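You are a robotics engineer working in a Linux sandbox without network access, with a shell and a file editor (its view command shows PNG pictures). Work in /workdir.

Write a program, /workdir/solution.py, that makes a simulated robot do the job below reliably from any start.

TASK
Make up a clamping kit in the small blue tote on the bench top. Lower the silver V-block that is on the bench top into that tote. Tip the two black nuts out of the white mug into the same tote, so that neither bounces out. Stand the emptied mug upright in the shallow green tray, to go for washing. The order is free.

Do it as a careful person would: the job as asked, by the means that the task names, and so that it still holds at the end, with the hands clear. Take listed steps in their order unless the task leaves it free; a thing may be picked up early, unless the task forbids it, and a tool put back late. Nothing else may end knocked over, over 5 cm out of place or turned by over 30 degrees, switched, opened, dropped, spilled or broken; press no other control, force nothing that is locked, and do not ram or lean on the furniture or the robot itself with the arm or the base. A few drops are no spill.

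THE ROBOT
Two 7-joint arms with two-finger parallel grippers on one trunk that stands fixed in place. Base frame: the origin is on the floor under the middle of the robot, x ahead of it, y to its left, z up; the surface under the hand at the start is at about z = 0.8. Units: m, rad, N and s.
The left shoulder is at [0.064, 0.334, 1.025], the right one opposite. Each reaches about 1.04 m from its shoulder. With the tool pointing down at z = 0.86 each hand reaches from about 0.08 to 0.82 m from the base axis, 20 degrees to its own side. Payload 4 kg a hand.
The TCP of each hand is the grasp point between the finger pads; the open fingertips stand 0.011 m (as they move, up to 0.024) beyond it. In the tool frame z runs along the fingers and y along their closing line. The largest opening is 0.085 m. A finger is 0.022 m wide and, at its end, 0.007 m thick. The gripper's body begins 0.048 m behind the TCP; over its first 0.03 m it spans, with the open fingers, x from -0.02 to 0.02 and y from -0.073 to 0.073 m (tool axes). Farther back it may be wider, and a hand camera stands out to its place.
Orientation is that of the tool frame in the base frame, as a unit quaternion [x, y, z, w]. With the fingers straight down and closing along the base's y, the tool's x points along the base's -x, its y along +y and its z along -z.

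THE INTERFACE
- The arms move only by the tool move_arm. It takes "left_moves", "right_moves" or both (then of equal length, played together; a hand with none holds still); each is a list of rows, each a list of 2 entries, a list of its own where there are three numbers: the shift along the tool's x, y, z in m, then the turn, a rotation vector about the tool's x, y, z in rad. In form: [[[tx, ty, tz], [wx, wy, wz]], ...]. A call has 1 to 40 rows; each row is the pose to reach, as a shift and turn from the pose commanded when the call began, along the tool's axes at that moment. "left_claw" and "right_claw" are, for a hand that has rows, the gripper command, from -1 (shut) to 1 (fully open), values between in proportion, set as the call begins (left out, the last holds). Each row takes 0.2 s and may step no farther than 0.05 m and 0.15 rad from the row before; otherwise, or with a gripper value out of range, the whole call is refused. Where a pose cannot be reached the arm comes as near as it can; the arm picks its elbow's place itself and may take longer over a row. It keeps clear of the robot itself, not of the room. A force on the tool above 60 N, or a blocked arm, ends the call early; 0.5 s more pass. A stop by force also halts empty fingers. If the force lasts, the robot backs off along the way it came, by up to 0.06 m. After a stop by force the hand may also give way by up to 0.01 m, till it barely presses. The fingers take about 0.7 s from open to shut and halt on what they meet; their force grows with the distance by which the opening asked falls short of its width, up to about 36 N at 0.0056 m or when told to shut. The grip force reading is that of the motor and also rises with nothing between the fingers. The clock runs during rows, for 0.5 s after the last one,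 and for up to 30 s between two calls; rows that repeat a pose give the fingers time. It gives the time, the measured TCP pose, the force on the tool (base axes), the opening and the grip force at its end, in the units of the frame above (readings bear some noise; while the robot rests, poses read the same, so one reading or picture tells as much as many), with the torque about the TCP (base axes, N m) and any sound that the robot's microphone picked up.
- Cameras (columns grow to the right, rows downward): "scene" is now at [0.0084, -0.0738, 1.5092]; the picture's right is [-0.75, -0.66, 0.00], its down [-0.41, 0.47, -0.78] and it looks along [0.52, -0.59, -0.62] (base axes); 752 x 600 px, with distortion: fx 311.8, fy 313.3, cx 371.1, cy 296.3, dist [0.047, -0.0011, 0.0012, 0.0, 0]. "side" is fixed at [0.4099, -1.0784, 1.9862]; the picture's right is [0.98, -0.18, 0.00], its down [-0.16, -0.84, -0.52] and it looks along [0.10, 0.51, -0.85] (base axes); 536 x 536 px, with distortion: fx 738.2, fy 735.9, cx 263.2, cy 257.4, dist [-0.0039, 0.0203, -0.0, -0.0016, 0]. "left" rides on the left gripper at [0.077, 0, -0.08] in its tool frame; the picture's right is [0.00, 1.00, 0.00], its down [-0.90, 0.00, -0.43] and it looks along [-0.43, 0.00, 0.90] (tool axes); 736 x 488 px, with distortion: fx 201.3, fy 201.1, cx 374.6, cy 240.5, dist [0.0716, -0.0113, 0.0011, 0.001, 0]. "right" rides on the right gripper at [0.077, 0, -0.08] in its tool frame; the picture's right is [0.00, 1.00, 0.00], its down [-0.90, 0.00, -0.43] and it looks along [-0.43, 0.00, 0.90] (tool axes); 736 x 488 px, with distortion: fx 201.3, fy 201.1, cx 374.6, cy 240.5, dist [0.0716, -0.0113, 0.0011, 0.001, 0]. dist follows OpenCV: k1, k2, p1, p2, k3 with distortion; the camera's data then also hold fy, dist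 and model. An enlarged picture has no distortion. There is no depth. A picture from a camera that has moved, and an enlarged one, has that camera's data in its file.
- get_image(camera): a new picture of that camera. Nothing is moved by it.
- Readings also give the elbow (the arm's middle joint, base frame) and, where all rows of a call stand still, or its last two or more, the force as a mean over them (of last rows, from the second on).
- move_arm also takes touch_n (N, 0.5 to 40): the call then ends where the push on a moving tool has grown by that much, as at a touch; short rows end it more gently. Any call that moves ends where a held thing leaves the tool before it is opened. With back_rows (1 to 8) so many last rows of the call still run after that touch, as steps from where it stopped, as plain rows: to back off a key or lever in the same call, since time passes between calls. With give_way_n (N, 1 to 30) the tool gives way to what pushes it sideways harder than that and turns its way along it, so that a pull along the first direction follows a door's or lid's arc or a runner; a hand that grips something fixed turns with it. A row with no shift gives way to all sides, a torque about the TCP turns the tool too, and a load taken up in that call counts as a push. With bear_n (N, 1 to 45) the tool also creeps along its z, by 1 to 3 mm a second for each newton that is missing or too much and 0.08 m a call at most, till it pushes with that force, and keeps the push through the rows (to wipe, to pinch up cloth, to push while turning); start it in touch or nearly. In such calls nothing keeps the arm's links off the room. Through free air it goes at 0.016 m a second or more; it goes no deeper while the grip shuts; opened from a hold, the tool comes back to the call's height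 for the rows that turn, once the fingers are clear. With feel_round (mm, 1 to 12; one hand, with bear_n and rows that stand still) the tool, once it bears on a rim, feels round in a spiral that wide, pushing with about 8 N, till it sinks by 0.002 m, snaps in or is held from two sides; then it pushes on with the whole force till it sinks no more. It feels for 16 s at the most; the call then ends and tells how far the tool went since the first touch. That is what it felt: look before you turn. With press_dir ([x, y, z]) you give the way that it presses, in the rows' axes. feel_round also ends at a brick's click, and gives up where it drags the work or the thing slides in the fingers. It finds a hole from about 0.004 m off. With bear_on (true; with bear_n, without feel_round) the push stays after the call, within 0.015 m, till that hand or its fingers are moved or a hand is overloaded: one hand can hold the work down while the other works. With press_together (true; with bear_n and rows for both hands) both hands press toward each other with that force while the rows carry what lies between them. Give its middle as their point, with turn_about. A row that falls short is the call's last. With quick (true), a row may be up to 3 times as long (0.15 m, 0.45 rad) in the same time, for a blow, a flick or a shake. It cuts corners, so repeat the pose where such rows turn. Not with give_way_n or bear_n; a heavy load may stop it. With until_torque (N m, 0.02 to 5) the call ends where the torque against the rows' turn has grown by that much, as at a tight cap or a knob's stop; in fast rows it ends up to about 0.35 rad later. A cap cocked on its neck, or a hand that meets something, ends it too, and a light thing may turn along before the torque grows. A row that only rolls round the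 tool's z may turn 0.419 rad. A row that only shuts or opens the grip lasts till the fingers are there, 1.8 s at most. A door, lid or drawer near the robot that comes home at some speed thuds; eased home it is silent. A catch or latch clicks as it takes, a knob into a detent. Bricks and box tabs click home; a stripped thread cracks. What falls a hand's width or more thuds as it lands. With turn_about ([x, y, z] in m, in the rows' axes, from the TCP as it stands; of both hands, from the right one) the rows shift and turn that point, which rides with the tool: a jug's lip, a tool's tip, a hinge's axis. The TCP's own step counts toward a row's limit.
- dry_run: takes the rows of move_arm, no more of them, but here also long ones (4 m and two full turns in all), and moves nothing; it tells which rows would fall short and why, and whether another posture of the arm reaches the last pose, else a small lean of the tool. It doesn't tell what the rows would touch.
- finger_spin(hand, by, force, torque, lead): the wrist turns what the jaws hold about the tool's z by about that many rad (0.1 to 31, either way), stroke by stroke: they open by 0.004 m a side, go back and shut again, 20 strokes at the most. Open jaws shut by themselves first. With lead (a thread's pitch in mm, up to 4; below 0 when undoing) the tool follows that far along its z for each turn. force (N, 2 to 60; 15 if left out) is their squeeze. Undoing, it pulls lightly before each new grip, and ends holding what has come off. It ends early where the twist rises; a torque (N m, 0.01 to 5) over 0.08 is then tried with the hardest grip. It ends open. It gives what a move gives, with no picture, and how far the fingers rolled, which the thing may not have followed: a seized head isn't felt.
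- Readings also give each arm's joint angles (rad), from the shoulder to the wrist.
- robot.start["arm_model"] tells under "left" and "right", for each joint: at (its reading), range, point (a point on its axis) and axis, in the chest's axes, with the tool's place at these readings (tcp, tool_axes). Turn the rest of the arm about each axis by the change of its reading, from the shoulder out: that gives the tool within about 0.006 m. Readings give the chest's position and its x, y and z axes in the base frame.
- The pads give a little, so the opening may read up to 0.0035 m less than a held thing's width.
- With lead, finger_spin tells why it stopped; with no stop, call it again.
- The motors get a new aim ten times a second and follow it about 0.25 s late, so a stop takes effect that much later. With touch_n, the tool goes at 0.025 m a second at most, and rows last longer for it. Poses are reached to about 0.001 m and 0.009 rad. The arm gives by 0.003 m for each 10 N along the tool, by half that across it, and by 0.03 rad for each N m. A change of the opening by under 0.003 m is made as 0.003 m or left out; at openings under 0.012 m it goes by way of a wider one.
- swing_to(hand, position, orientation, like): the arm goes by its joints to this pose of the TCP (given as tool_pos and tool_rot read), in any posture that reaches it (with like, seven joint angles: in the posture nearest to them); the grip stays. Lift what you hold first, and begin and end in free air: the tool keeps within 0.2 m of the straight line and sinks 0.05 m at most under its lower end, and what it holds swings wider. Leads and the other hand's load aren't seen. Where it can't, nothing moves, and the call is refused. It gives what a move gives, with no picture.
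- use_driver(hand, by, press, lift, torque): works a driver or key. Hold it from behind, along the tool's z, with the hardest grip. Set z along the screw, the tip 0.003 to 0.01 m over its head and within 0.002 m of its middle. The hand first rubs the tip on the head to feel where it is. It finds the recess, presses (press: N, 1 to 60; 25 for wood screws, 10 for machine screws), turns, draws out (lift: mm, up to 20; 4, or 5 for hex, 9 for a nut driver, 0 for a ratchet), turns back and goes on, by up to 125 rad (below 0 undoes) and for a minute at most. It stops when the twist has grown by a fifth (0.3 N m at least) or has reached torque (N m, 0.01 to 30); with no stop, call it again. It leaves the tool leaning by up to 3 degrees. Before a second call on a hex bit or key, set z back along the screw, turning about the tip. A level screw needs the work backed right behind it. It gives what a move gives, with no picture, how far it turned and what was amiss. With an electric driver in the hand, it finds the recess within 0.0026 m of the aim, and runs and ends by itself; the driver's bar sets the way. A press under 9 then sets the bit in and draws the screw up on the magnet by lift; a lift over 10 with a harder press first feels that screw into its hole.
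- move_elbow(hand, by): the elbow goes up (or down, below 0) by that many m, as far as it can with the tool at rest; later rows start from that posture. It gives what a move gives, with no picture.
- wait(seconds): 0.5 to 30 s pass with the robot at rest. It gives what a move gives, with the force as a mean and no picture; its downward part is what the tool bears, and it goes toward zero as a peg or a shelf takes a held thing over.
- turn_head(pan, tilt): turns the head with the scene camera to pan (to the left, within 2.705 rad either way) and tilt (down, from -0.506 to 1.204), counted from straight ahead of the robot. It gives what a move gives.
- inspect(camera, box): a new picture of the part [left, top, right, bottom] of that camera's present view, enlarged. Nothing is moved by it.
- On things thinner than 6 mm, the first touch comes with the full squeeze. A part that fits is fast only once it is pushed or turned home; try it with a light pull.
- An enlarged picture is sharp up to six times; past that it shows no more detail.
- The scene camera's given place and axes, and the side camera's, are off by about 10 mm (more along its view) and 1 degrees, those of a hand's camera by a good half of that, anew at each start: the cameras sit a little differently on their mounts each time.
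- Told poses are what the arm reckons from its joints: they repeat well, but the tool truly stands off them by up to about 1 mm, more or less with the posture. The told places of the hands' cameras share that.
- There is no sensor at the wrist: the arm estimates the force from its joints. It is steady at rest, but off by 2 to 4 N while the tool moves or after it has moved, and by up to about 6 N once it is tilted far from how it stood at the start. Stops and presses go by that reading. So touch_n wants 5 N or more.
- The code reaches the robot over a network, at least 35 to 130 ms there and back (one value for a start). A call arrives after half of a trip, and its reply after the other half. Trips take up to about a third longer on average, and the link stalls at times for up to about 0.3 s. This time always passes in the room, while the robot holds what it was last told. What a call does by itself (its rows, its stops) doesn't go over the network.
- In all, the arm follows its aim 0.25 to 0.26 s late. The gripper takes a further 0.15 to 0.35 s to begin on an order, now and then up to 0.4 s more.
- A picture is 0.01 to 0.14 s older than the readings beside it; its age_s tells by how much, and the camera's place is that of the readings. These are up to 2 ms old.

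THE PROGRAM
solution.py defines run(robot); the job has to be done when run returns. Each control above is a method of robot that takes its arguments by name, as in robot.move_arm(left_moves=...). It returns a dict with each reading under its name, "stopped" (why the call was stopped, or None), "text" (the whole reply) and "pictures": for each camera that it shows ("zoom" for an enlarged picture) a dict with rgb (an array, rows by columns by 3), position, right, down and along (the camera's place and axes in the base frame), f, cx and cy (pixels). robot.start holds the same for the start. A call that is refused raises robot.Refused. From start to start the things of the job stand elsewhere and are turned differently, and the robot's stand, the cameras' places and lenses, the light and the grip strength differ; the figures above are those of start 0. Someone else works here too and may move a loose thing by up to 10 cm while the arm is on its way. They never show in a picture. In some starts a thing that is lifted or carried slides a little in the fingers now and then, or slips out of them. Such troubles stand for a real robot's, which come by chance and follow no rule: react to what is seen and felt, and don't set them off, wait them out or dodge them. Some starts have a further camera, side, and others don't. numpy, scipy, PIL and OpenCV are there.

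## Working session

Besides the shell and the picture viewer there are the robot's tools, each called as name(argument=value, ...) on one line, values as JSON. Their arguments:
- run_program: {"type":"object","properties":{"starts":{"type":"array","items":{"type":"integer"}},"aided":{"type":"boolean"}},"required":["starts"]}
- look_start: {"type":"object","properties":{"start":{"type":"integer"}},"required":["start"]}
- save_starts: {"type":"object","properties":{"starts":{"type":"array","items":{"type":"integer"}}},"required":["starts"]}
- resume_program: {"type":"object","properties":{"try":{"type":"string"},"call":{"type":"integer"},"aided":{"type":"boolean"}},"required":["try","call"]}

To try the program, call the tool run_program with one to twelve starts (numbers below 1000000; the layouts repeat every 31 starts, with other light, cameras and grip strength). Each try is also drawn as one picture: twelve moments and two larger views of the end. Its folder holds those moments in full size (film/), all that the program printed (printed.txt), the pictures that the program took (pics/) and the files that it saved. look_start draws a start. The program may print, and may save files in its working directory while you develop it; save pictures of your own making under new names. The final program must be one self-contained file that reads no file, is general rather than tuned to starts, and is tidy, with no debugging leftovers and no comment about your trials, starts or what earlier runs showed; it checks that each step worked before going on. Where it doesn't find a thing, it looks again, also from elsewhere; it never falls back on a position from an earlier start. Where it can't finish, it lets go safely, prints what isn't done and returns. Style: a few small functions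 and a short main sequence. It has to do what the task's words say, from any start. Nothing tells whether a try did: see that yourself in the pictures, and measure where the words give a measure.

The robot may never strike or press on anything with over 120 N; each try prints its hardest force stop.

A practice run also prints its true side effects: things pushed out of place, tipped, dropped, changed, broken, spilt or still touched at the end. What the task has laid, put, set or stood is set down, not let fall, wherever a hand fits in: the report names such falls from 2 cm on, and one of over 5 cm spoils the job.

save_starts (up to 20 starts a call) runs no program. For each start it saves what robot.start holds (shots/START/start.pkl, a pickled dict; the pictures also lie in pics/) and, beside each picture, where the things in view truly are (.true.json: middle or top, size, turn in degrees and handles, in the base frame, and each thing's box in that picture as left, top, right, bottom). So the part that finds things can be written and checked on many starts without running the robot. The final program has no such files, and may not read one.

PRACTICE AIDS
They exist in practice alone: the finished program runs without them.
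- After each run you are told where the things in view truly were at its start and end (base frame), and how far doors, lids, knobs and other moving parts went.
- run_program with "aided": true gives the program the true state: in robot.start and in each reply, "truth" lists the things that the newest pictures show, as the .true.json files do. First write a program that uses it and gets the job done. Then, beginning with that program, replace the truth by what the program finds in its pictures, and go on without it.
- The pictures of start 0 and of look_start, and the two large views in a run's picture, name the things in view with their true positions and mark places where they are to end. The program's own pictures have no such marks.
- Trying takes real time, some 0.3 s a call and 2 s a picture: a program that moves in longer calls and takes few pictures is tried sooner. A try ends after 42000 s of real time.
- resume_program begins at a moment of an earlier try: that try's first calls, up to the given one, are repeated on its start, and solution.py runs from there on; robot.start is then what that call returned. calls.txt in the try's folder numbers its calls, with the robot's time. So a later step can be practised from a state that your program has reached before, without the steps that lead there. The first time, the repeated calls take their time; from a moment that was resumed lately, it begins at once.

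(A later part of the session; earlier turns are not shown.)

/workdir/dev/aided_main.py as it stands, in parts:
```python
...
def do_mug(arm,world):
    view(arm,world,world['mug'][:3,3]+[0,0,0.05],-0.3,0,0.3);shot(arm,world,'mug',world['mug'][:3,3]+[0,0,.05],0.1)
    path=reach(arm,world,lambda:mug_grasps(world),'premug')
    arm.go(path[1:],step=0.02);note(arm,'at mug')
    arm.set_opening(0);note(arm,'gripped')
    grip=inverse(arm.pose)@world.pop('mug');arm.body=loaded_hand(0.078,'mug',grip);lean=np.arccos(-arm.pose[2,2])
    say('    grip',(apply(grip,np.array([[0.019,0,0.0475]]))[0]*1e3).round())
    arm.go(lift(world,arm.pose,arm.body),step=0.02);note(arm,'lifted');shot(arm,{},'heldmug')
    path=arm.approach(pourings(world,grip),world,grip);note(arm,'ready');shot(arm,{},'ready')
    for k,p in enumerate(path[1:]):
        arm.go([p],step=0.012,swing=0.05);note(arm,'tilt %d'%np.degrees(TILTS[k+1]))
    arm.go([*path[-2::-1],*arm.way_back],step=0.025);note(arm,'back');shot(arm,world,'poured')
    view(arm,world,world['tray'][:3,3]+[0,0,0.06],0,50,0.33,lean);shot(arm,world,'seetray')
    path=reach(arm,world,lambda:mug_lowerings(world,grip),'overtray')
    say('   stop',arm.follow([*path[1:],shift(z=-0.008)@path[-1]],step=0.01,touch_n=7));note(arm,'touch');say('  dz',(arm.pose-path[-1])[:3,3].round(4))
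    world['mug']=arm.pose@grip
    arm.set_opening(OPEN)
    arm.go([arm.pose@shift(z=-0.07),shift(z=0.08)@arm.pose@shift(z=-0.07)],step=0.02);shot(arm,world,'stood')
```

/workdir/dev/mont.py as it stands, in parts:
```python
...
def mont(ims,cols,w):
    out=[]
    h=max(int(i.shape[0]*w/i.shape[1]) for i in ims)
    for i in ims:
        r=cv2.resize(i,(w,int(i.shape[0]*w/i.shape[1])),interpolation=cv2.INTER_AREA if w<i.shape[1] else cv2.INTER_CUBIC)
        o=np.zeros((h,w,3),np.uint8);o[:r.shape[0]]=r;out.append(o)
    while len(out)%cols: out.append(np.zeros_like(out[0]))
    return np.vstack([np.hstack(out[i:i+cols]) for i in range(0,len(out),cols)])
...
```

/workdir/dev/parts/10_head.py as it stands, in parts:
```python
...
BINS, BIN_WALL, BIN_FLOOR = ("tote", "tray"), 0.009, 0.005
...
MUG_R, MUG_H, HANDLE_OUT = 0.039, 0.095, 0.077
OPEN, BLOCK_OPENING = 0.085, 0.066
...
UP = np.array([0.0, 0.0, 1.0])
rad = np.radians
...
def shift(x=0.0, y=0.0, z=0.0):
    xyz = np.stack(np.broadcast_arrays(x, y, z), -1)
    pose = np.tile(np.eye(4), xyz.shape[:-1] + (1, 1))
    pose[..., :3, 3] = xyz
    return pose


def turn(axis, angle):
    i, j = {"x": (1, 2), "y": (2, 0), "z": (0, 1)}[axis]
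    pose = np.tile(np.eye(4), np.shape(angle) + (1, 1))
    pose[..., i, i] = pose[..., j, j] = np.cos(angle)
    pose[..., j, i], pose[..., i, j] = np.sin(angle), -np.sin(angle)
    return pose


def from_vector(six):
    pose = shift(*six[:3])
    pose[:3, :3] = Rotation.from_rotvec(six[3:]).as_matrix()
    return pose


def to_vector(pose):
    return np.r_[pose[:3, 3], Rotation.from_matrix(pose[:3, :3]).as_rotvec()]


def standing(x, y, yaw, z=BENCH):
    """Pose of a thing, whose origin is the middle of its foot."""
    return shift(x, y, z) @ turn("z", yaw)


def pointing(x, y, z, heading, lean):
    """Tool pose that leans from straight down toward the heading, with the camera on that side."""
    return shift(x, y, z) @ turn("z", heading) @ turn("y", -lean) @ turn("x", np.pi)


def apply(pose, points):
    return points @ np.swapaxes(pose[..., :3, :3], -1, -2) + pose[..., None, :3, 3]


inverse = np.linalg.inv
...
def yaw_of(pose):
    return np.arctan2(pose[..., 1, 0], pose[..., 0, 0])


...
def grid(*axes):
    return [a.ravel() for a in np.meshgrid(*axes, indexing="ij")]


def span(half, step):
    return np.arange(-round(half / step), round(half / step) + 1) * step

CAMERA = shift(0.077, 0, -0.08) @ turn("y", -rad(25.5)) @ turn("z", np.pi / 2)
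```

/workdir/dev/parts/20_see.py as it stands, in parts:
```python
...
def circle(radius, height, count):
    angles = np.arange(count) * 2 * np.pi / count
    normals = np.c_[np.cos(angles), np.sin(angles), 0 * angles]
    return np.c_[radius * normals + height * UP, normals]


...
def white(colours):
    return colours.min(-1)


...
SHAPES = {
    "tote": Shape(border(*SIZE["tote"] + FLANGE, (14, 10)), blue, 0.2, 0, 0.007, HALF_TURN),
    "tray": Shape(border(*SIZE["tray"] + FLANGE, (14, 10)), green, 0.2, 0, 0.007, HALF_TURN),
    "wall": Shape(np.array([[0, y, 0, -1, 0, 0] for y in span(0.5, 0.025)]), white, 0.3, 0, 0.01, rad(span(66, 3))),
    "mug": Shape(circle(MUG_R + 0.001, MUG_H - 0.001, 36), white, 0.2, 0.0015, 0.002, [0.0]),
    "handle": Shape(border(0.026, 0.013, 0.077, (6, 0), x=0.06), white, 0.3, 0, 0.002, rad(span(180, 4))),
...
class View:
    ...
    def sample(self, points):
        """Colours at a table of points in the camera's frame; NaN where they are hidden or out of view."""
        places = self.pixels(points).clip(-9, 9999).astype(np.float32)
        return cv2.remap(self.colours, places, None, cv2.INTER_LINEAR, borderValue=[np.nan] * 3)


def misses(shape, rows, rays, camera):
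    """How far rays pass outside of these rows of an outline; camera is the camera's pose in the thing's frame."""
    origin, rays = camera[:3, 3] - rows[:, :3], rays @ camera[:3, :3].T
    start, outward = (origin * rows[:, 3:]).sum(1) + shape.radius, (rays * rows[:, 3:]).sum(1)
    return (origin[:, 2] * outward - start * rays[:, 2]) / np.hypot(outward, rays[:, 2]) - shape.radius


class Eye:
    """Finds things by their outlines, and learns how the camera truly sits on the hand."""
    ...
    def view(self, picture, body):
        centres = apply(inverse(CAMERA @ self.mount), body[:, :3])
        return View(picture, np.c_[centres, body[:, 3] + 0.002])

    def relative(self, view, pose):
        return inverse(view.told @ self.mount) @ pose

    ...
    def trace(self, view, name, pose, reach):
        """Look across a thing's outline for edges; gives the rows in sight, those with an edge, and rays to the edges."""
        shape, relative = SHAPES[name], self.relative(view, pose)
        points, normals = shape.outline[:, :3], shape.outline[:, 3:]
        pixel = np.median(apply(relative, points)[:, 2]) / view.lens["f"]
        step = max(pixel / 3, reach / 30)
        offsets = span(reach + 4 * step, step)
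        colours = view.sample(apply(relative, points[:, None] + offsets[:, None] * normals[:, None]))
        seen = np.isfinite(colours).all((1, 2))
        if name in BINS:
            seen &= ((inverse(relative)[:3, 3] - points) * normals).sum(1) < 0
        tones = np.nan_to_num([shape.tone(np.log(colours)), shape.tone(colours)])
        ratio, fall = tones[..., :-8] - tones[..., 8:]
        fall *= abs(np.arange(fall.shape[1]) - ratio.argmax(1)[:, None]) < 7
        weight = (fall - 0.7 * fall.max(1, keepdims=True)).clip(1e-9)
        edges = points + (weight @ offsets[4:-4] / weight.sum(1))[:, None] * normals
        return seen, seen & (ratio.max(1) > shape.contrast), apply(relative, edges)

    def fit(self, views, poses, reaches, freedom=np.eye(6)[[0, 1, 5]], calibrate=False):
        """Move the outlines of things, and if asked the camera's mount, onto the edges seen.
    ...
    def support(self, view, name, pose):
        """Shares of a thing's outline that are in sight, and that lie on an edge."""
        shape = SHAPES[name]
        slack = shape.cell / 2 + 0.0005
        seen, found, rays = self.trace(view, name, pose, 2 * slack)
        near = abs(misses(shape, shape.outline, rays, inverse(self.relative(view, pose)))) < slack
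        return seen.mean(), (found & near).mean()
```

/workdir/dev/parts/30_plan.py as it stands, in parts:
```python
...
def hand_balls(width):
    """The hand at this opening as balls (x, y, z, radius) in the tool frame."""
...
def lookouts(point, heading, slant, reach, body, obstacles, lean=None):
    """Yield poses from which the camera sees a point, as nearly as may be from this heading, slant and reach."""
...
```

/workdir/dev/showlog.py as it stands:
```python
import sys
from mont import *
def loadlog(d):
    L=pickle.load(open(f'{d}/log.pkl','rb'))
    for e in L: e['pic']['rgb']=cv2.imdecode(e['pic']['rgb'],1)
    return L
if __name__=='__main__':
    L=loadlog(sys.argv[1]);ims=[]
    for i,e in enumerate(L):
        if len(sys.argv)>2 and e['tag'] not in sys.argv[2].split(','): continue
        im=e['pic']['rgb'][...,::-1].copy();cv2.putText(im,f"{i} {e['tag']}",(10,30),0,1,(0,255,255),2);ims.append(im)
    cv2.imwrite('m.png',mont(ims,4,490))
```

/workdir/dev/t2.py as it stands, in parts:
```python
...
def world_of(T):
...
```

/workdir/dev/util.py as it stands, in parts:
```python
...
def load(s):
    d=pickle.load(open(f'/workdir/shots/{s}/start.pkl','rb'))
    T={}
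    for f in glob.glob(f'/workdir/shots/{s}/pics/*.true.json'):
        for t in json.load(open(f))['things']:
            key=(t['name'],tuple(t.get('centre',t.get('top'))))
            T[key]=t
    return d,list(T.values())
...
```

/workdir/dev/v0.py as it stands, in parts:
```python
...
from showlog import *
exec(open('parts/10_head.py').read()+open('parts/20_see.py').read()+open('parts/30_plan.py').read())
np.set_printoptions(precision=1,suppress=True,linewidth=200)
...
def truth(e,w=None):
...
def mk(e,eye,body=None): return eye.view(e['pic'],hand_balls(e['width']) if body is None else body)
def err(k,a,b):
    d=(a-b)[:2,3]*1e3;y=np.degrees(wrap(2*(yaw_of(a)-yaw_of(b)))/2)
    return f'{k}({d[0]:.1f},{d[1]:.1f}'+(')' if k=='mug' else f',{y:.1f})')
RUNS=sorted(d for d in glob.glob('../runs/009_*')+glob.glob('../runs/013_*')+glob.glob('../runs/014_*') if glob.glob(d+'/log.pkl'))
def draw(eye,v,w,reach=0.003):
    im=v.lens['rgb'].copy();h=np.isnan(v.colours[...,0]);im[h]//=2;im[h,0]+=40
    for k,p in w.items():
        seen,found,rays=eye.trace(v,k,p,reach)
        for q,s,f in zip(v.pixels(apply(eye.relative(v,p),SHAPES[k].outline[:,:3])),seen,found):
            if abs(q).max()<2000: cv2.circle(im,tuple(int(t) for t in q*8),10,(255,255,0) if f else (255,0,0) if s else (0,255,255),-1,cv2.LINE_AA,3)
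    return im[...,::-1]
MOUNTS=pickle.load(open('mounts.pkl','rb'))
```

View /workdir/dev/m.png

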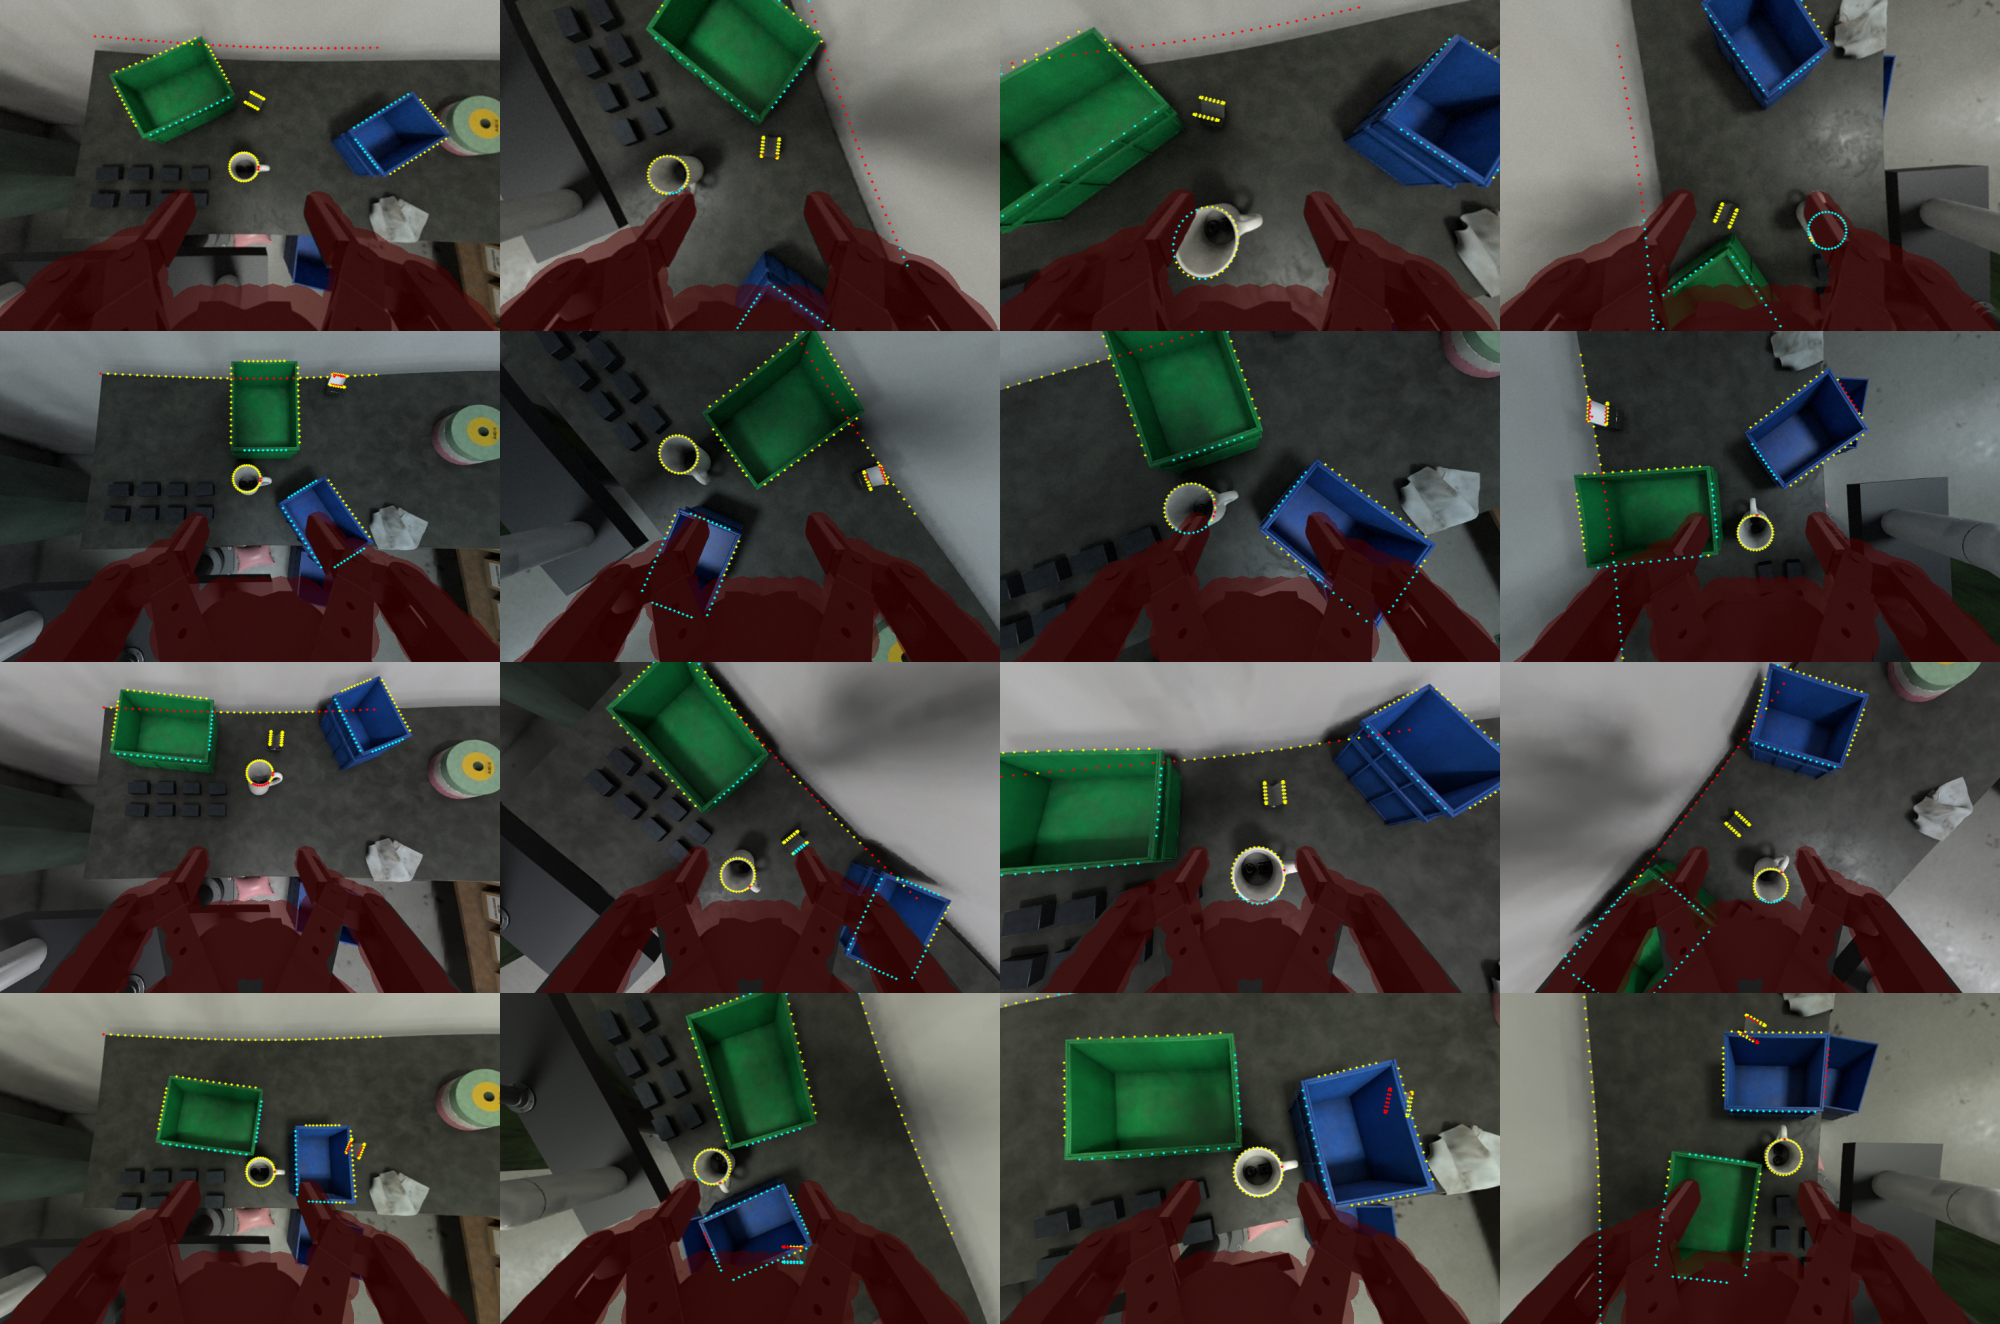

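```bash
cd /workdir/dev && python - <<'EOF'
from v0 import *
d='../runs/009_start5';L=loadlog(d);T={}
for e in L[:4]: truth(e,T)
print({k:v for k,v in L[0]['pic'].items() if k in('f','fy','cx','cy','dist','model')}, L[0]['pic']['dist']*1000)
for e in L[:4]: print({k:(p[:2,3]*1e3).round() for k,p in truth(e).items()})
for reaches in((0.02,0.012,0.008,0.005,0.003),(0.04,0.03,0.02,0.012,0.008,0.005,0.003)):
  for use in([0,1,2,3],[1,2,3],[0,2,3],[0,1,3],[0,1,2]):
    eye=Eye();V=[mk(L[i],eye) for i in use];w=eye.fit(V,{k:T[k] for k in('tote','tray','mug')},reaches,calibrate=True)
    print(use,to_vector(eye.mount)*1e3,*[err(k,w[k],T[k]) for k in w],len(eye.last),'%.2f %.2f'%tuple(np.percentile(abs(eye.last),[50,80])*1e3))
eye=Eye();V=[mk(L[i],eye) for i in range(4)];w=eye.fit(V,{k:T[k] for k in('tote','tray','mug')},reaches,calibrate=True)
cv2.imwrite('m.png',mont([draw(eye,mk(e,eye),w,0.006) for e in L[:4]],2,736))
EOF
```

```text
{'f': 201.3, 'cx': 374.6, 'cy': 240.5, 'fy': 201.1, 'dist': array([ 0.1, -0. ,  0. ,  0. ,  0. ]), 'model': 'radial'} [ 71.6 -11.3   1.1   1.    0. ]
{'block': array([ 687., -405.]), 'tote': array([ 559., -796.]), 'mug': array([ 460., -378.]), 'tray': array([ 700., -168.])}
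{'block': array([ 687., -405.]), 'tote': array([ 559., -796.]), 'mug': array([ 460., -378.]), 'tray': array([ 700., -168.])}
{'block': array([ 687., -405.]), 'tote': array([ 559., -796.]), 'mug': array([ 460., -378.]), 'tray': array([ 700., -168.])}
{'block': array([ 687., -405.]), 'tote': array([ 559., -796.]), 'mug': array([ 460., -378.]), 'tray': array([ 700., -168.])}
[0, 1, 2, 3] [-3.2  4.2 10.4 22.5 24.2 -9.4] tote(-0.2,-0.7,-1.1) tray(5.4,0.3,-0.4) mug(2.2,2.4) 184 0.27 0.55
[1, 2, 3] [-7.9 -4.2 33.9 25.5  7.3  1.8] tote(-11.1,60.0,-2.1) tray(-9.4,-14.4,-1.3) mug(18.3,6.1) 76 0.21 1.20
[0, 2, 3] [23.1 -4.3  7.9 -4.3 13.   6.1] tote(-11.8,-13.6,-1.3) tray(2.7,-25.7,-2.4) mug(0.4,-19.9) 153 0.26 0.81
[0, 1, 3] [  1.   -0.9   9.5   6.7  13.  -15.7] tote(-1.5,8.7,-0.3) tray(0.2,1.8,-0.7) mug(0.6,2.0) 160 0.24 0.49
[0, 1, 2] [-5.8  4.6  9.2 14.2 22.4 16.3] tote(-15.4,4.5,-2.3) tray(6.8,-2.5,-2.1) mug(-1.0,5.6) 182 0.25 0.68
[0, 1, 2, 3] [-3.   4.1 10.3 22.1 24.  -9.5] tote(-0.2,-0.8,-1.1) tray(5.4,0.2,-0.3) mug(2.1,2.2) 184 0.26 0.61
[1, 2, 3] [ -6.4 -14.2  33.7   3.4   6.8   2.6] tote(-10.1,60.0,-1.2) tray(-6.7,-20.3,-2.4) mug(20.7,8.9) 67 0.26 1.68
[0, 2, 3] [11.6 -4.1  7.5  3.4 22.4 13.3] tote(-10.2,-14.0,-2.0) tray(8.5,-19.9,-2.2) mug(3.3,-11.7) 158 0.23 0.55
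[0, 1, 3] [  1.1  -0.9   9.4   6.6  13.  -15.9] tote(-1.5,8.7,-0.3) tray(0.2,1.9,-0.6) mug(0.6,1.9) 160 0.23 0.49
[0, 1, 2] [-1.6  4.8  9.  18.8 19.4 -0.6] tote(-6.7,2.0,-1.4) tray(6.7,-0.6,-1.1) mug(0.4,2.8) 183 0.27 0.56
```

View /workdir/dev/m.png

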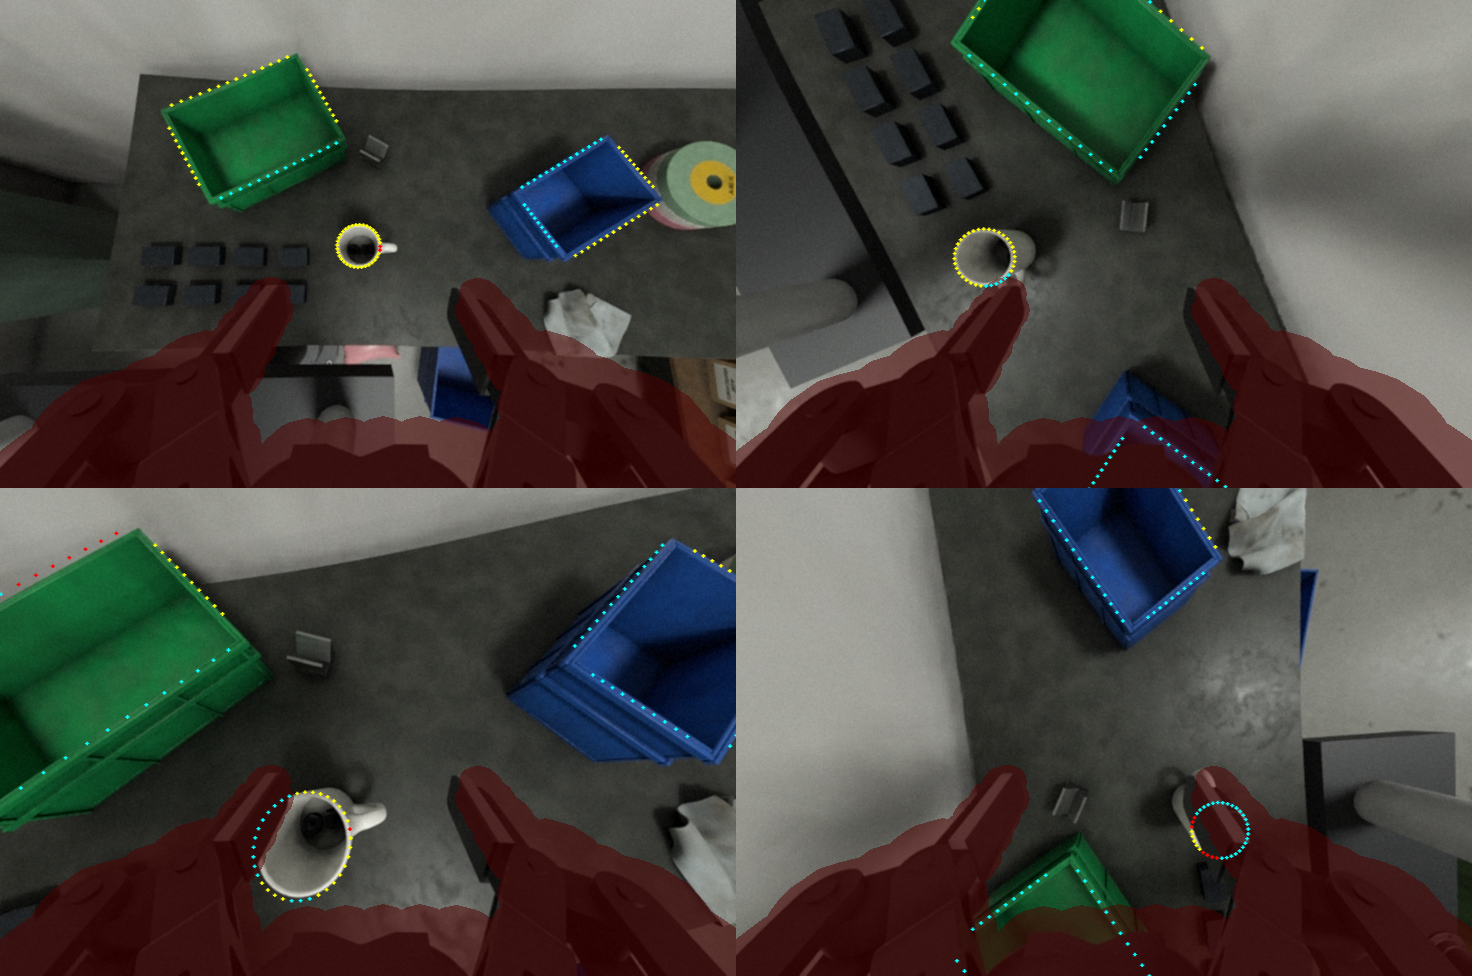

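```bash
cd /workdir/dev && python - <<'EOF'
from v0 import *
np.set_printoptions(precision=4)
print({(load(s)[0]['pictures']['right']['f'],load(s)[0]['pictures']['right']['cx'],load(s)[0]['pictures']['right']['rgb'].shape) for s in range(40)})
np.set_printoptions(precision=1)
d='../runs/009_start5';L=loadlog(d);T={}
for e in L:
    truth(e,T)
    if e['tag'] not in('home','survey','preblock','placed','premug','stood'): continue
    best=None
    for z0 in(0,0.012,0.024):
      for x0 in(-.008,0,.008):
        m=np.array([x0,0,z0,0,0,0]);eye=Eye()
        for reach in(.03,.02,.012,.006,.004):
            eye.mount=from_vector(m);v=mk(e,eye);ed=[]
            for k in T:
                if k=='block' and reach>.007: continue
                s,f,r=eye.trace(v,k,T[k],reach);ed.append((k,SHAPES[k].outline[f],r[f]))
            g=lambda m:np.concatenate([m*.03]+[misses(SHAPES[k],ro,ra,inverse(T[k])@v.told@from_vector(m)) for k,ro,ra in ed])
            m=least_squares(g,m,loss='cauchy',f_scale=reach/5,x_scale=.01).x
        sc=(abs(g(m))<.001).sum()
        if best is None or sc>best[0]: best=(sc,len(g(m)),m*1e3)
    print(e['tag'],best,(inverse(e['pose']@CAMERA)@v.told)[:3,3]*1e3)
EOF
head -12 ../runs/009_start5/out.txt | cut -c1-200
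```

```text
{(201.3, 374.6, (488, 736, 3))}
home (np.int64(106), 130, array([  0.8,   3.5,   9.3,  15. ,  20. , -17.9])) [-0.2 -0.1  0.8]
survey (np.int64(31), 67, array([-102.6,   -9.8,   11.5,  -62.1,  286.2,   32.8])) [ 0.1 -0.1  1.1]
survey (np.int64(81), 85, array([  0.8,   1. ,   6.7,   9.2,  13.4, -19.7])) [-0.3  0.2  0.9]
survey (np.int64(38), 50, array([  1.5,   0.1,   6. ,   9.9,  13.2, -17.4])) [-0.  -0.   1.1]
preblock (np.int64(56), 56, array([  7.9,  -1.5,   8.7,   0.9, -10.7, -14.7])) [-0.6 -0.2  0.6]
placed (np.int64(73), 73, array([  2.9,   1.6,   6.5,  11.5,  16.9, -15.9])) [-0.2 -0.6  1. ]
premug (np.int64(65), 75, array([  0.7,   1.7,   8.1,   5.7,   6.4, -17.9])) [-0.5  0.5  0.4]
premug (np.int64(64), 72, array([ -0.9,  -0.7,   8.3,  -4.2,  16.4, -15.3])) [-0.7  0.7  0.8]
stood (np.int64(59), 65, array([ -0.6,   1.6,   8.2,   3.7,  15. , -28. ])) [-0.7  0.5  0.6]
at block t 38.4 w 0.0664 ff 0.0 F [-1.3, 1.5, 1.7] q [ 0.1  1.   0.5  1.  -0.5  1.2 -0.1] ez 1.25 None []
gripped t 40.2 w 0.05 ff 36.6 F [1.9, 1.0, 3.1] q [ 0.1  1.   0.5  1.  -0.5  1.2 -0.1] ez 1.25 None []
lifted t 42.3 w 0.05 ff 36.5 F [-0.6, -0.9, -4.1] q [ 0.1  0.9  0.6  0.8 -0.4  1.5 -0.2] ez 1.29 None []
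    held heldblock vee block [-1.  0. 12.] 0
    held overtote vee block [-1.  1. 12.] 0
low t 49.9 w 0.05 ff 36.8 F [-0.5, -0.6, -3.5] q [-0.6  1.1  0.4  0.8 -0.4  1.4  0.9] ez 1.23 None []
touch t 51.9 w 0.05 ff 36.4 F [-0.4, -0.1, -3.4] q [-0.6  1.1  0.4  0.8 -0.4  1.3  0.9] ez 1.22 stopped in row 7 (right hand): the force on the tool changed by as muc []
  dz -0.0003
at mug t 67.0 w 0.0853 ff 0.0 F [-1.5, 0.8, 5.6] q [ 0.7  0.7  0.2  2.3  1.3  0.9 -2.9] ez 1.35 None []
gripped t 68.8 w 0.0775 ff 36.6 F [-1.8, 0.6, 6.5] q [ 0.7  0.7  0.2  2.3  1.3  0.9 -2.9] ez 1.35 None []
    grip [-9.  8. 30.]
RETRY the arm stopped: stopped in row 7 (right hand): the held thing left the tool; the commanded pose is now the measured one
```

```bash
cd /workdir/dev && cat > v4.py <<'EOF'
from v0 import *
def lens(r,l):
    xy=r[:,:2]/r[:,2:];r2=(xy**2).sum(1,keepdims=True)
    return np.c_[xy*(1+l[0]+l[1]*r2)+l[2:4],np.ones(len(r))]
for d in RUNS[int(sys.argv[1])::2]:
    L=loadlog(d);T={};eye=Eye();use=[]
    m=np.r_[MOUNTS[d],0,0,0,0]
    for e in L:
        truth(e,T)
        if e['tag'] in('home','survey','block','preblock','preblockz','mug','premug','final','placed'): use.append((e,dict(T)))
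    for reach in(.012,.006):
        ed=[];eye.mount=from_vector(m[:6])
        for e,T in use:
            v=mk(e,eye)
            for k in T:
                if k=='block' and e['pic']['f']<300: continue
                s,f,r=eye.trace(v,k,T[k],reach if k!='block' else .003);ed.append((k,inverse(T[k])@v.told,SHAPES[k].outline[f],r[f],e['tag']))
    g=lambda m:np.concatenate([misses(SHAPES[k],ro,lens(ra,m[6:]),c@from_vector(m[:6])) for k,c,ro,ra,_ in ed])
    o=d[8:]
    for n in(6,7,8,10):
        x=least_squares(lambda x:g(np.r_[x,np.zeros(10-n)]),m[:n],loss='cauchy',f_scale=.001,x_scale=.01).x
        o+=' | %.2f %.2f '%tuple(np.percentile(abs(g(np.r_[x,np.zeros(10-n)])),[50,80])*1e3)+str(x[[2,*range(6,n)]]*1e3)
    print(o,flush=True)
EOF
(python v4.py 0 > a.txt & python v4.py 1 > b.txt; wait); cat a.txt b.txt | sed 's/  */ /g'
```

```text
009_start1 | 0.35 0.89 [-13.4] | 0.35 0.87 [-13.9 -1.8] | 0.36 0.88 [-13.8 -1.8 0.1] | 0.35 0.88 [-13.9 -1.9 0.1 -0.5 -1. ]
009_start11 | 0.31 0.72 [1.9] | 0.32 0.72 [2. 0.2] | 0.30 0.72 [ 2. 0.9 -0.7] | 0.28 0.74 [ 1.8 0.3 -1.2 -2.6 2.5]
009_start3 | 0.54 1.09 [-9.1] | 0.54 1.06 [-11. -6.7] | 0.55 1.01 [-11.4 -11.1 3.1] | 0.54 1.00 [-11.4 -11.1 2.9 2.5 0.6]
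009_start6 | 0.45 1.06 [-12.5] | 0.44 1.05 [-11.9 2.4] | 0.45 1.07 [-12. 2.5 -0.3] | 0.47 0.92 [-11.7 2.8 -0. 6.4 0.7]
009_start8 | 0.38 0.77 [-0.9] | 0.39 0.73 [-2. -4.2] | 0.39 0.74 [-2. -4.3 0.1] | 0.37 0.72 [-1.7 -3.3 -0. 2.5 2.5]
013_start20 | 0.54 1.04 [-7.5] | 0.52 1.02 [-5.9 6. ] | 0.50 1.00 [-6.5 1.7 1.3] | 0.48 0.94 [-6.5 1.9 1.3 4.2 -0.5]
013_start30 | 0.44 1.00 [4.2] | 0.44 1.01 [4.3 0.3] | 0.45 1.00 [ 4.3 0.4 -0. ] | 0.43 0.96 [ 4.4 1.1 -0.3 3.9 4.5]
013_start40 | 0.33 0.70 [-5.] | 0.33 0.70 [-5.8 -2.8] | 0.32 0.69 [-5.8 -1.1 -2.2] | 0.30 0.64 [-5.6 -0.4 -2.4 0.4 3.6]
014_start2 | 0.36 0.81 [9.6] | 0.36 0.81 [ 9.6 -0.2] | 0.35 0.82 [ 9.6 -0.1 -0.3] | 0.35 0.80 [ 9.5 -0.1 -0.5 1. 0.5]
014_start37 | 0.43 1.04 [1.2] | 0.41 1.07 [-0.6 -7. ] | 0.38 1.06 [-0.4 -7.6 1.6] | 0.38 0.92 [-0.2 -7.5 2.6 -3.7 2.6]
009_start10 | 0.36 0.71 [10.7] | 0.35 0.68 [ 9.9 -3.6] | 0.36 0.69 [ 9.8 -4.3 0.3] | 0.35 0.69 [ 9.5 -6.3 0.6 -2.3 2.7]
009_start2 | 0.33 0.72 [9.4] | 0.34 0.72 [ 9.3 -0.6] | 0.34 0.72 [ 9.3 -0.6 0.4] | 0.32 0.70 [ 9.4 -0.1 -0.2 2.8 -0.3]
009_start5 | 0.89 1.62 [7.2] | 0.76 1.64 [ 3.2 -12.8] | 0.75 1.66 [ 2.8 -16.2 2.1] | 0.69 1.53 [ 2.4 -16.6 0.8 4.9 5.4]
009_start7 | 0.36 0.75 [9.3] | 0.35 0.75 [ 8.5 -3.7] | 0.35 0.75 [ 8.6 -3.8 0.1] | 0.35 0.74 [ 8.5 -4.1 0.2 1.1 -0. ]
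009_start9 | 0.68 2.06 [12.7] | 0.62 2.10 [ 9.3 -13.1] | 0.61 2.05 [ 9.5 -8.3 -4.1] | 0.65 1.93 [ 9.6 -7.2 -4.7 2.2 7.2]
013_start22 | 0.34 0.70 [-19.4] | 0.33 0.70 [-19.9 -1.7] | 0.33 0.70 [-19.9 -2.5 0.5] | 0.32 0.69 [-19.7 -1.9 0.3 -2.5 1.5]
013_start37 | 0.41 1.04 [1.4] | 0.40 1.03 [-0.1 -5.7] | 0.41 0.99 [ 0.3 -5.9 1.2] | 0.43 0.95 [ 0.8 -4.6 1.5 -1. 5.9]
013_start56 | 0.52 1.24 [3.3] | 0.52 1.20 [ 1.9 -5.7] | 0.52 1.21 [ 1.9 -5.7 0.2] | 0.52 1.17 [ 1.6 -7.4 -0.4 3.4 4.6]
014_start23 | 0.43 1.13 [-4.5] | 0.45 1.11 [-5. -2.1] | 0.46 1.10 [-4.7 -2.9 1.9] | 0.44 1.13 [-4.7 -2.7 1.4 2.8 1.2]
014_start56 | 0.61 1.30 [3.6] | 0.59 1.27 [ 1.9 -6.6] | 0.59 1.27 [ 2. -6.6 0.2] | 0.59 1.25 [ 1.8 -7.8 -0.2 2.1 3.8]
```

```bash
cd /workdir/dev && cat > v5.py <<'EOF'
from v0 import *
import t2
L=loadlog(RUNS[0]);pic=dict(L[0]['pic']);body=hand_balls(OPEN)
eye=Eye();V0=eye.view(pic,body)
def rows_seen(cam,k,p):
    sh=SHAPES[k];rel=inverse(cam)@p;pts=apply(rel,sh.outline[:,:3])
    ok=np.isfinite(V0.sample(pts[None])[0]).all(1)&(pts[:,2]>0.03)
    if k in BINS: ok&=((inverse(rel)[:3,3]-sh.outline[:,:3])*sh.outline[:,3:]).sum(1)<0
    if k=='wall': ok&=(np.arange(len(ok))%2==0)&(inverse(rel)[0,3]<-0.25)
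    return sh.outline[ok],pts[ok]
def quality(w,poses,names):
    rng=np.random.default_rng(0);J=[];N=[]
    for tool in poses:
        cam=tool@CAMERA;noise=rng.normal(size=(6,200))*np.array([.0005]*3+[.001]*3)[:,None]
        for a,k in enumerate(names):
            ro,ra=rows_seen(cam,k,w[k])
            if not len(ro): continue
            f=lambda x:misses(SHAPES[k],ro,ra,inverse(w[k]@standing(*x[:3],0))@cam@from_vector(x[3:]))
            j=np.array([(f(e*1e-5)-f(e*0))/1e-5 for e in np.eye(9)]).T
            full=np.zeros((len(j),6+3*len(names)));full[:,:6]=j[:,3:];full[:,6+3*a:9+3*a]=j[:,:3];J.append(full)
            px=ra[:,2:]/200*.25;N.append(j[:,3:]@noise+px*(ro[:,3:5]@rng.normal(size=(2,200))+rng.normal(size=(1,200))+rng.normal(size=(len(j),200))))
    J=np.vstack(J);N=np.vstack(N);P=np.diag(np.r_[.15,.15,.05,.08,.08,.08,[.03,.03,.002]*len(names)])
    X=np.linalg.solve(J.T@J+P@P,J.T@N);out=[]
    for lean,pt in((69,[.043,0,.06]),(10,[0,0,.10])):
        tool=pointing(0,0,0,0,rad(lean));P0=apply(tool,np.array([pt]))[0];cam=tool@CAMERA;r=apply(inverse(cam),P0[None])[0];e=[]
        for x in X[:6].T:
            c=cam@from_vector(x);d=c[:3,:3]@r;e.append((c[:3,3]+d*(P0[2]-c[2,3])/d[2]-P0)[:2])
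        out+=list(np.std(e,0)*1e3)
    return out+[np.hypot(X[6+3*a].std(),X[7+3*a].std())*1e3 for a in(0,1)]
def designs(w):
    mug=w['mug'][:3,3]+[0,0,.09];c=(w['tote'][:3,3]+w['tray'][:3,3])/2;m=(mug+c)/2
    lo=lambda p,h,s,r:next(lookouts(p,h,rad(s),r,body,{k:v for k,v in w.items() if k!='wall'}))[0]
    H=pointing(0.40,-0.40,1.17,0,rad(32));H2=pointing(0.38,-0.38,1.17,0,rad(42))
    return dict(old=[H,lo(w['tray'][:3,3]*.4+c*.6,1.2,8,.4),lo(c,0,24,.33),lo(w['tote'][:3,3]*.4+c*.6,-1.2,8,.4)],
      mug3=[H2,lo(mug,1.0,15,.36),lo(mug,0,10,.2),lo(mug,-1.0,15,.36)],
      mug3w=[H2,lo(mug,1.4,8,.36),lo(mug,0,10,.2),lo(mug,-1.4,8,.36)],
      mug3s=[H2,lo(mug,1.2,30,.33),lo(mug,0,0,.2),lo(mug,-1.2,30,.33)],
      mug5=[H2,lo(mug,1.3,20,.36),lo(mug,.5,35,.18),lo(mug,-.5,0,.2),lo(mug,-1.3,20,.36)],
      bins=[H2,lo(w['tray'][:3,3],-.8,0,.36),lo(mug,0,10,.2),lo(w['tote'][:3,3],.8,0,.36)],
      bins5=[H2,lo(w['tray'][:3,3],-.8,0,.36),lo(mug,1.2,20,.22),lo(mug,-1.2,20,.22),lo(w['tote'][:3,3],.8,0,.36)])
R={}
for s in range(31):
    w=t2.world_of(load(s)[1]);w['wall']=w['wall']@shift(0,-.35 if abs(yaw_of(w['wall']))<.1 else 0,0)
    for n,p in designs(w).items():
        for names in(['tote','tray','mug'],['tote','tray','mug','wall']): R.setdefault((n,len(names)),[]).append(quality(w,p,names))
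for k,v in R.items(): print(k,np.mean(v,0),np.max(v,0))
EOF
python v5.py
```

```text
('old', 3) [1.439 0.721 0.699 0.644 2.065 2.094] [1.894 0.951 0.981 0.867 3.568 2.925]
('old', 4) [1.322 0.647 0.671 0.59  2.027 2.035] [1.869 0.833 0.939 0.783 3.083 2.973]
('mug3', 3) [1.338 0.841 0.706 0.834 3.26  3.297] [1.487 1.047 0.783 0.989 5.512 4.94 ]
('mug3', 4) [1.226 0.755 0.652 0.785 3.018 3.028] [1.349 0.93  0.772 0.996 4.654 4.366]
('mug3w', 3) [1.299 0.748 0.655 0.74  3.379 3.232] [1.826 1.081 0.873 0.99  6.299 6.005]
('mug3w', 4) [1.122 0.597 0.585 0.628 2.919 2.813] [1.404 0.916 0.773 0.861 4.767 4.412]
('mug3s', 3) [1.02  0.839 0.572 0.845 3.408 3.468] [1.243 1.09  0.652 1.13  6.553 6.232]
('mug3s', 4) [0.931 0.855 0.547 0.878 3.493 3.48 ] [1.076 1.147 0.628 1.209 6.037 6.296]
('mug5', 3) [0.882 0.584 0.474 0.601 2.895 2.812] [1.164 0.705 0.644 0.744 5.663 5.408]
('mug5', 4) [0.809 0.554 0.454 0.584 2.723 2.593] [1.032 0.683 0.571 0.699 4.353 4.094]
('bins', 3) [3.029 3.508 1.737 3.56  3.876 3.787] [4.616 7.43  2.676 7.592 7.415 7.41 ]
('bins', 4) [3.067 3.457 1.755 3.502 3.813 3.694] [5.    7.072 2.892 7.199 7.321 7.156]
('bins5', 3) [0.928 0.491 0.466 0.468 0.982 1.055] [1.058 0.567 0.511 0.529 1.319 1.272]
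('bins5', 4) [0.871 0.486 0.454 0.475 1.008 1.076] [0.991 0.552 0.489 0.543 1.403 1.229]
```

```bash
cd /workdir/dev && python - <<'EOF'
s=open('parts/20_see.py').read()
s=s.replace('''        colours = view.sample(apply(relative, points[:, None] + offsets[:, None] * normals[:, None]))
        seen = np.isfinite(colours).all((1, 2))
        if name in BINS:
            seen &= ((inverse(relative)[:3, 3] - points) * normals).sum(1) < 0
''','''        sight = inverse(relative)[:3, 3] - points
        outward = (sight * normals).sum(1)
        normals = normals * np.hypot(1, outward / sight[:, 2]).clip(1, 3)[:, None]
        colours = view.sample(apply(relative, points[:, None] + offsets[:, None] * normals[:, None]))
        seen = np.isfinite(colours).all((1, 2)) & ((outward < 0) | (name not in BINS))
''')
open('parts/20_see.py','w').write(s)
EOF
cat > v6.py <<'EOF'
from v0 import *
def nuts(eye,v,pose):
    rel=eye.relative(v,pose);cam=inverse(rel)[:3,3]
    x,y=grid(span(.028,.001),span(.028,.001));p=np.c_[x,y,0*x+.016][np.hypot(x,y)<.028]
    m=p+(cam-p)*(MUG_H-.016)/(cam[2]-.016);p=p[np.hypot(m[:,0],m[:,1])<.032]
    if len(p)<50: return 'unseen'
    t=white(v.sample(apply(rel,p[None])))[0]-12;rim=np.nanmedian(white(v.sample(apply(rel,circle(.0375,MUG_H,24)[None,:,:3]))))-12
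    return f'n{len(p)} rim{rim:.0f} '+'/'.join('%.0f'%q for q in np.nanpercentile(t,[2,10,50,90]))
for d in RUNS:
    if '009' in d and d[-1] not in '1367': continue
    L=loadlog(d);T={};eye=Eye();eye.mount=from_vector(MOUNTS[d]);o=d[8:]+': ';done=set()
    for e in L:
        if e['tag']=='premug': M=dict(T)
        truth(e,T);v=mk(e,eye)
        if e['tag'] in done: continue
        if e['tag'] in('mug','stood') and 'mug' in T: o+=f" {e['tag']} {nuts(eye,v,eye.fit([v],{'mug':T['mug']},(.004,.002))['mug'])};"
        if e['tag'] in('heldmug','poured','overtray'):
            tr=e['truth'];tr=tr['things'] if isinstance(tr,dict) else tr;t=[t for t in tr if t['name']=='mug']
            if not t or t[0]['centre'][2]<.87: continue
            t=t[0];tool=e['pose']
            if e['tag']=='heldmug':
                a=rad(t['yaw']);c=np.array(t['centre'])-0.02*np.array([np.cos(a),np.sin(a),0]);grip=inverse(tool)@standing(c[0],c[1],a,c[2]-.0475)
            ax=grip[1,:3];fr=np.array([[*np.cross(ax,UP),0,0,0],[*UP,0,0,0],[0,0,0,*ax]])
            best=[]
            for sw in rad(np.arange(-20,51,10)):
                p=eye.fit([v],{'mug':tool@turn('y',sw)@grip},(.008,.004,.002),fr)['mug'];best.append((eye.support(v,'mug',p)[1],p))
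            s,p=max(best,key=lambda b:b[0])
            o+=f"\n    {e['tag']} s{s:.2f} tilt{np.degrees(np.arccos(p[2,2])):.0f}/{t['tilt']} d{(apply(p,np.array([[.02,0,.0475]]))[0]-t['centre'])*1e3} {nuts(eye,v,p)}"
        done.add(e['tag'])
    print(o,flush=True)
EOF
python v6.py | sed 's/  */ /g' | tr '\n' '|' | sed 's/|0/\n0/g'
```

```text
009_start1: mug n2449 rim239 3/6/22/98;| heldmug s0.56 tilt16/0 d[ 1.3 -2. -9.5] n444 rim194 1/4/9/62| poured s0.50 tilt10/4 d[ 0.1 -1.3 -8.2] n1285 rim201 45/46/51/91| overtray s0.56 tilt13/4 d[-0.8 -0. -8.4] n880 rim143 34/39/43/47 stood n1519 rim123 12/15/26/31;
009_start11: mug n2449 rim254 7/12/32/137;| heldmug s0.50 tilt4/0 d[-0.1 0.3 -1.9] n2449 rim198 1/3/16/72| poured s0.50 tilt2/4 d[ 0.3 1.4 -1.9] n2449 rim193 32/47/57/84| overtray s0.58 tilt16/4 d[ -0.1 1.2 -11.7] n1156 rim187 43/47/51/56 stood n1715 rim181 29/36/51/56;
009_start3: mug n2449 rim254 3/7/23/119;| heldmug s0.53 tilt21/0 d[ 1.9 -4.2 -14.1] n101 rim188 1/3/8/45| poured s0.50 tilt17/0 d[ 0.8 -0.8 -8.2] n697 rim182 46/47/54/92| overtray s0.53 tilt3/0 d[-0. 0.5 -0.7] n2449 rim194 38/43/50/57 stood n1682 rim177 28/34/45/55;
009_start6: mug n2449 rim241 3/5/23/98;| heldmug s0.39 tilt9/0 d[-2. 3.1 1. ] n1806 rim170 1/3/15/57
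009_start7: mug n2449 rim241 5/9/31/115;| heldmug s0.47 tilt8/2 d[-0.3 0.5 -0.3] n2301 rim181 1/3/19/66| poured s0.50 tilt8/2 d[-1.2 0.6 0. ] n2349 rim199 38/49/58/76| overtray s0.47 tilt31/1 d[13.4 2.2 13.3] n2449 rim110 10/16/36/79 stood n1678 rim133 14/18/31/39;
013_start20: mug n2449 rim228 5/9/26/113;| heldmug s0.42 tilt10/0 d[-3.8 -0.2 1.2] n2182 rim172 1/3/13/44| poured s0.47 tilt2/0 d[ 1.2 -1.3 -1.6] n2449 rim183 40/43/50/73| overtray s0.44 tilt3/0 d[ 4. -1.9 -1.9] n2449 rim162 21/33/46/55 stood n1728 rim173 27/33/46/56;
013_start22: mug n2449 rim242 5/8/28/93;| heldmug s0.44 tilt12/0 d[ 2.3 -2.9 -9.9] n1162 rim199 1/2/14/65| poured s0.47 tilt15/3 d[-1.8 -1. -9.6] n706 rim199 51/53/56/76| overtray s0.39 tilt12/3 d[ 0.9 -2.3 -10.3] n1143 rim118 35/42/48/51 stood n1508 rim158 18/20/32/38;
013_start30: mug n2449 rim252 3/6/24/107;| heldmug s0.47 tilt28/0 d[14.9 0.7 7. ] n2449 rim128 1/5/62/121| poured s0.56 tilt4/4 d[-0.5 -0. -0.8] n2449 rim168 21/31/41/67| overtray s0.56 tilt3/3 d[ 0.8 3. -1.6] n2449 rim84 8/12/26/29 stood n1707 rim100 7/9/23/29;
013_start37: mug n2449 rim255 8/12/39/136;| heldmug s0.50 tilt4/0 d[ 0.2 -0.3 -0.7] n2439 rim254 2/7/28/91| poured s0.31 tilt8/54 d[-12.9 15.8 -21.3] n2449 rim205 23/44/108/188| overtray s0.47 tilt14/54 d[-24.4 3.1 -28.5] n1426 rim196 35/42/54/62 stood n1979 rim179 166/200/249/255;
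013_start40: mug n2449 rim218 3/5/21/103;| heldmug s0.39 tilt41/0 d[ 9.7 -15.1 18.8] n2328 rim146 4/23/76/127| poured s0.39 tilt43/0 d[ 10.2 -14.9 22.4] n2167 rim120 23/37/71/117| overtray s0.33 tilt14/0 d[ 0.8 0.2 10.6] n2449 rim120 3/7/16/27 stood n1545 rim102 7/11/18/28;
013_start56: mug n2449 rim226 5/9/28/144;| heldmug s0.50 tilt3/0 d[ 0.4 -1. -0.4] n2449 rim205 1/3/16/93| poured s0.39 tilt25/63 d[ -7.3 27.9 -39.6] n734 rim195 97/113/167/190| overtray s0.31 tilt21/63 d[-17.2 17.7 -41.7] n980 rim156 75/79/90/108
014_start2: mug n2449 rim254 7/11/36/113;| heldmug s0.81 tilt0/0 d[ 0. -1.6 -0.2] n1984 rim235 1/5/21/71| poured s0.81 tilt3/3 d[-0.2 -1.8 -0.9] n2215 rim231 40/53/64/79| overtray s0.78 tilt3/4 d[ 1.1 2. -0.2] n2219 rim211 34/48/59/67 stood n805 rim196 29/34/48/61;
014_start23: mug n2449 rim254 4/6/25/139;
014_start37: mug n2449 rim255 8/11/37/135;| heldmug s0.83 tilt1/0 d[ 0.3 -1.7 -1. ] n789 rim253 1/4/15/72| poured s0.81 tilt1/0 d[ 0.5 -2. -0.2] n879 rim253 43/50/70/86| overtray s0.53 tilt0/0 d[ 2.6 -2.2 -0.8] n978 rim250 32/41/70/80 stood n460 rim237 35/40/56/66;
014_start56: mug n2449 rim226 4/9/28/143;| heldmug s0.69 tilt2/0 d[ 0. -4.7 -1.1] n1650 rim215 1/3/13/67| poured s0.64 tilt11/15 d[-0. 0.3 -0.4] n2426 rim201 34/44/53/71| overtray s0.69 tilt15/15 d[ 1.6 -1.9 -1.3] n2449 rim214 38/49/57/93 stood n374 rim184 26/30/38/47;|
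```

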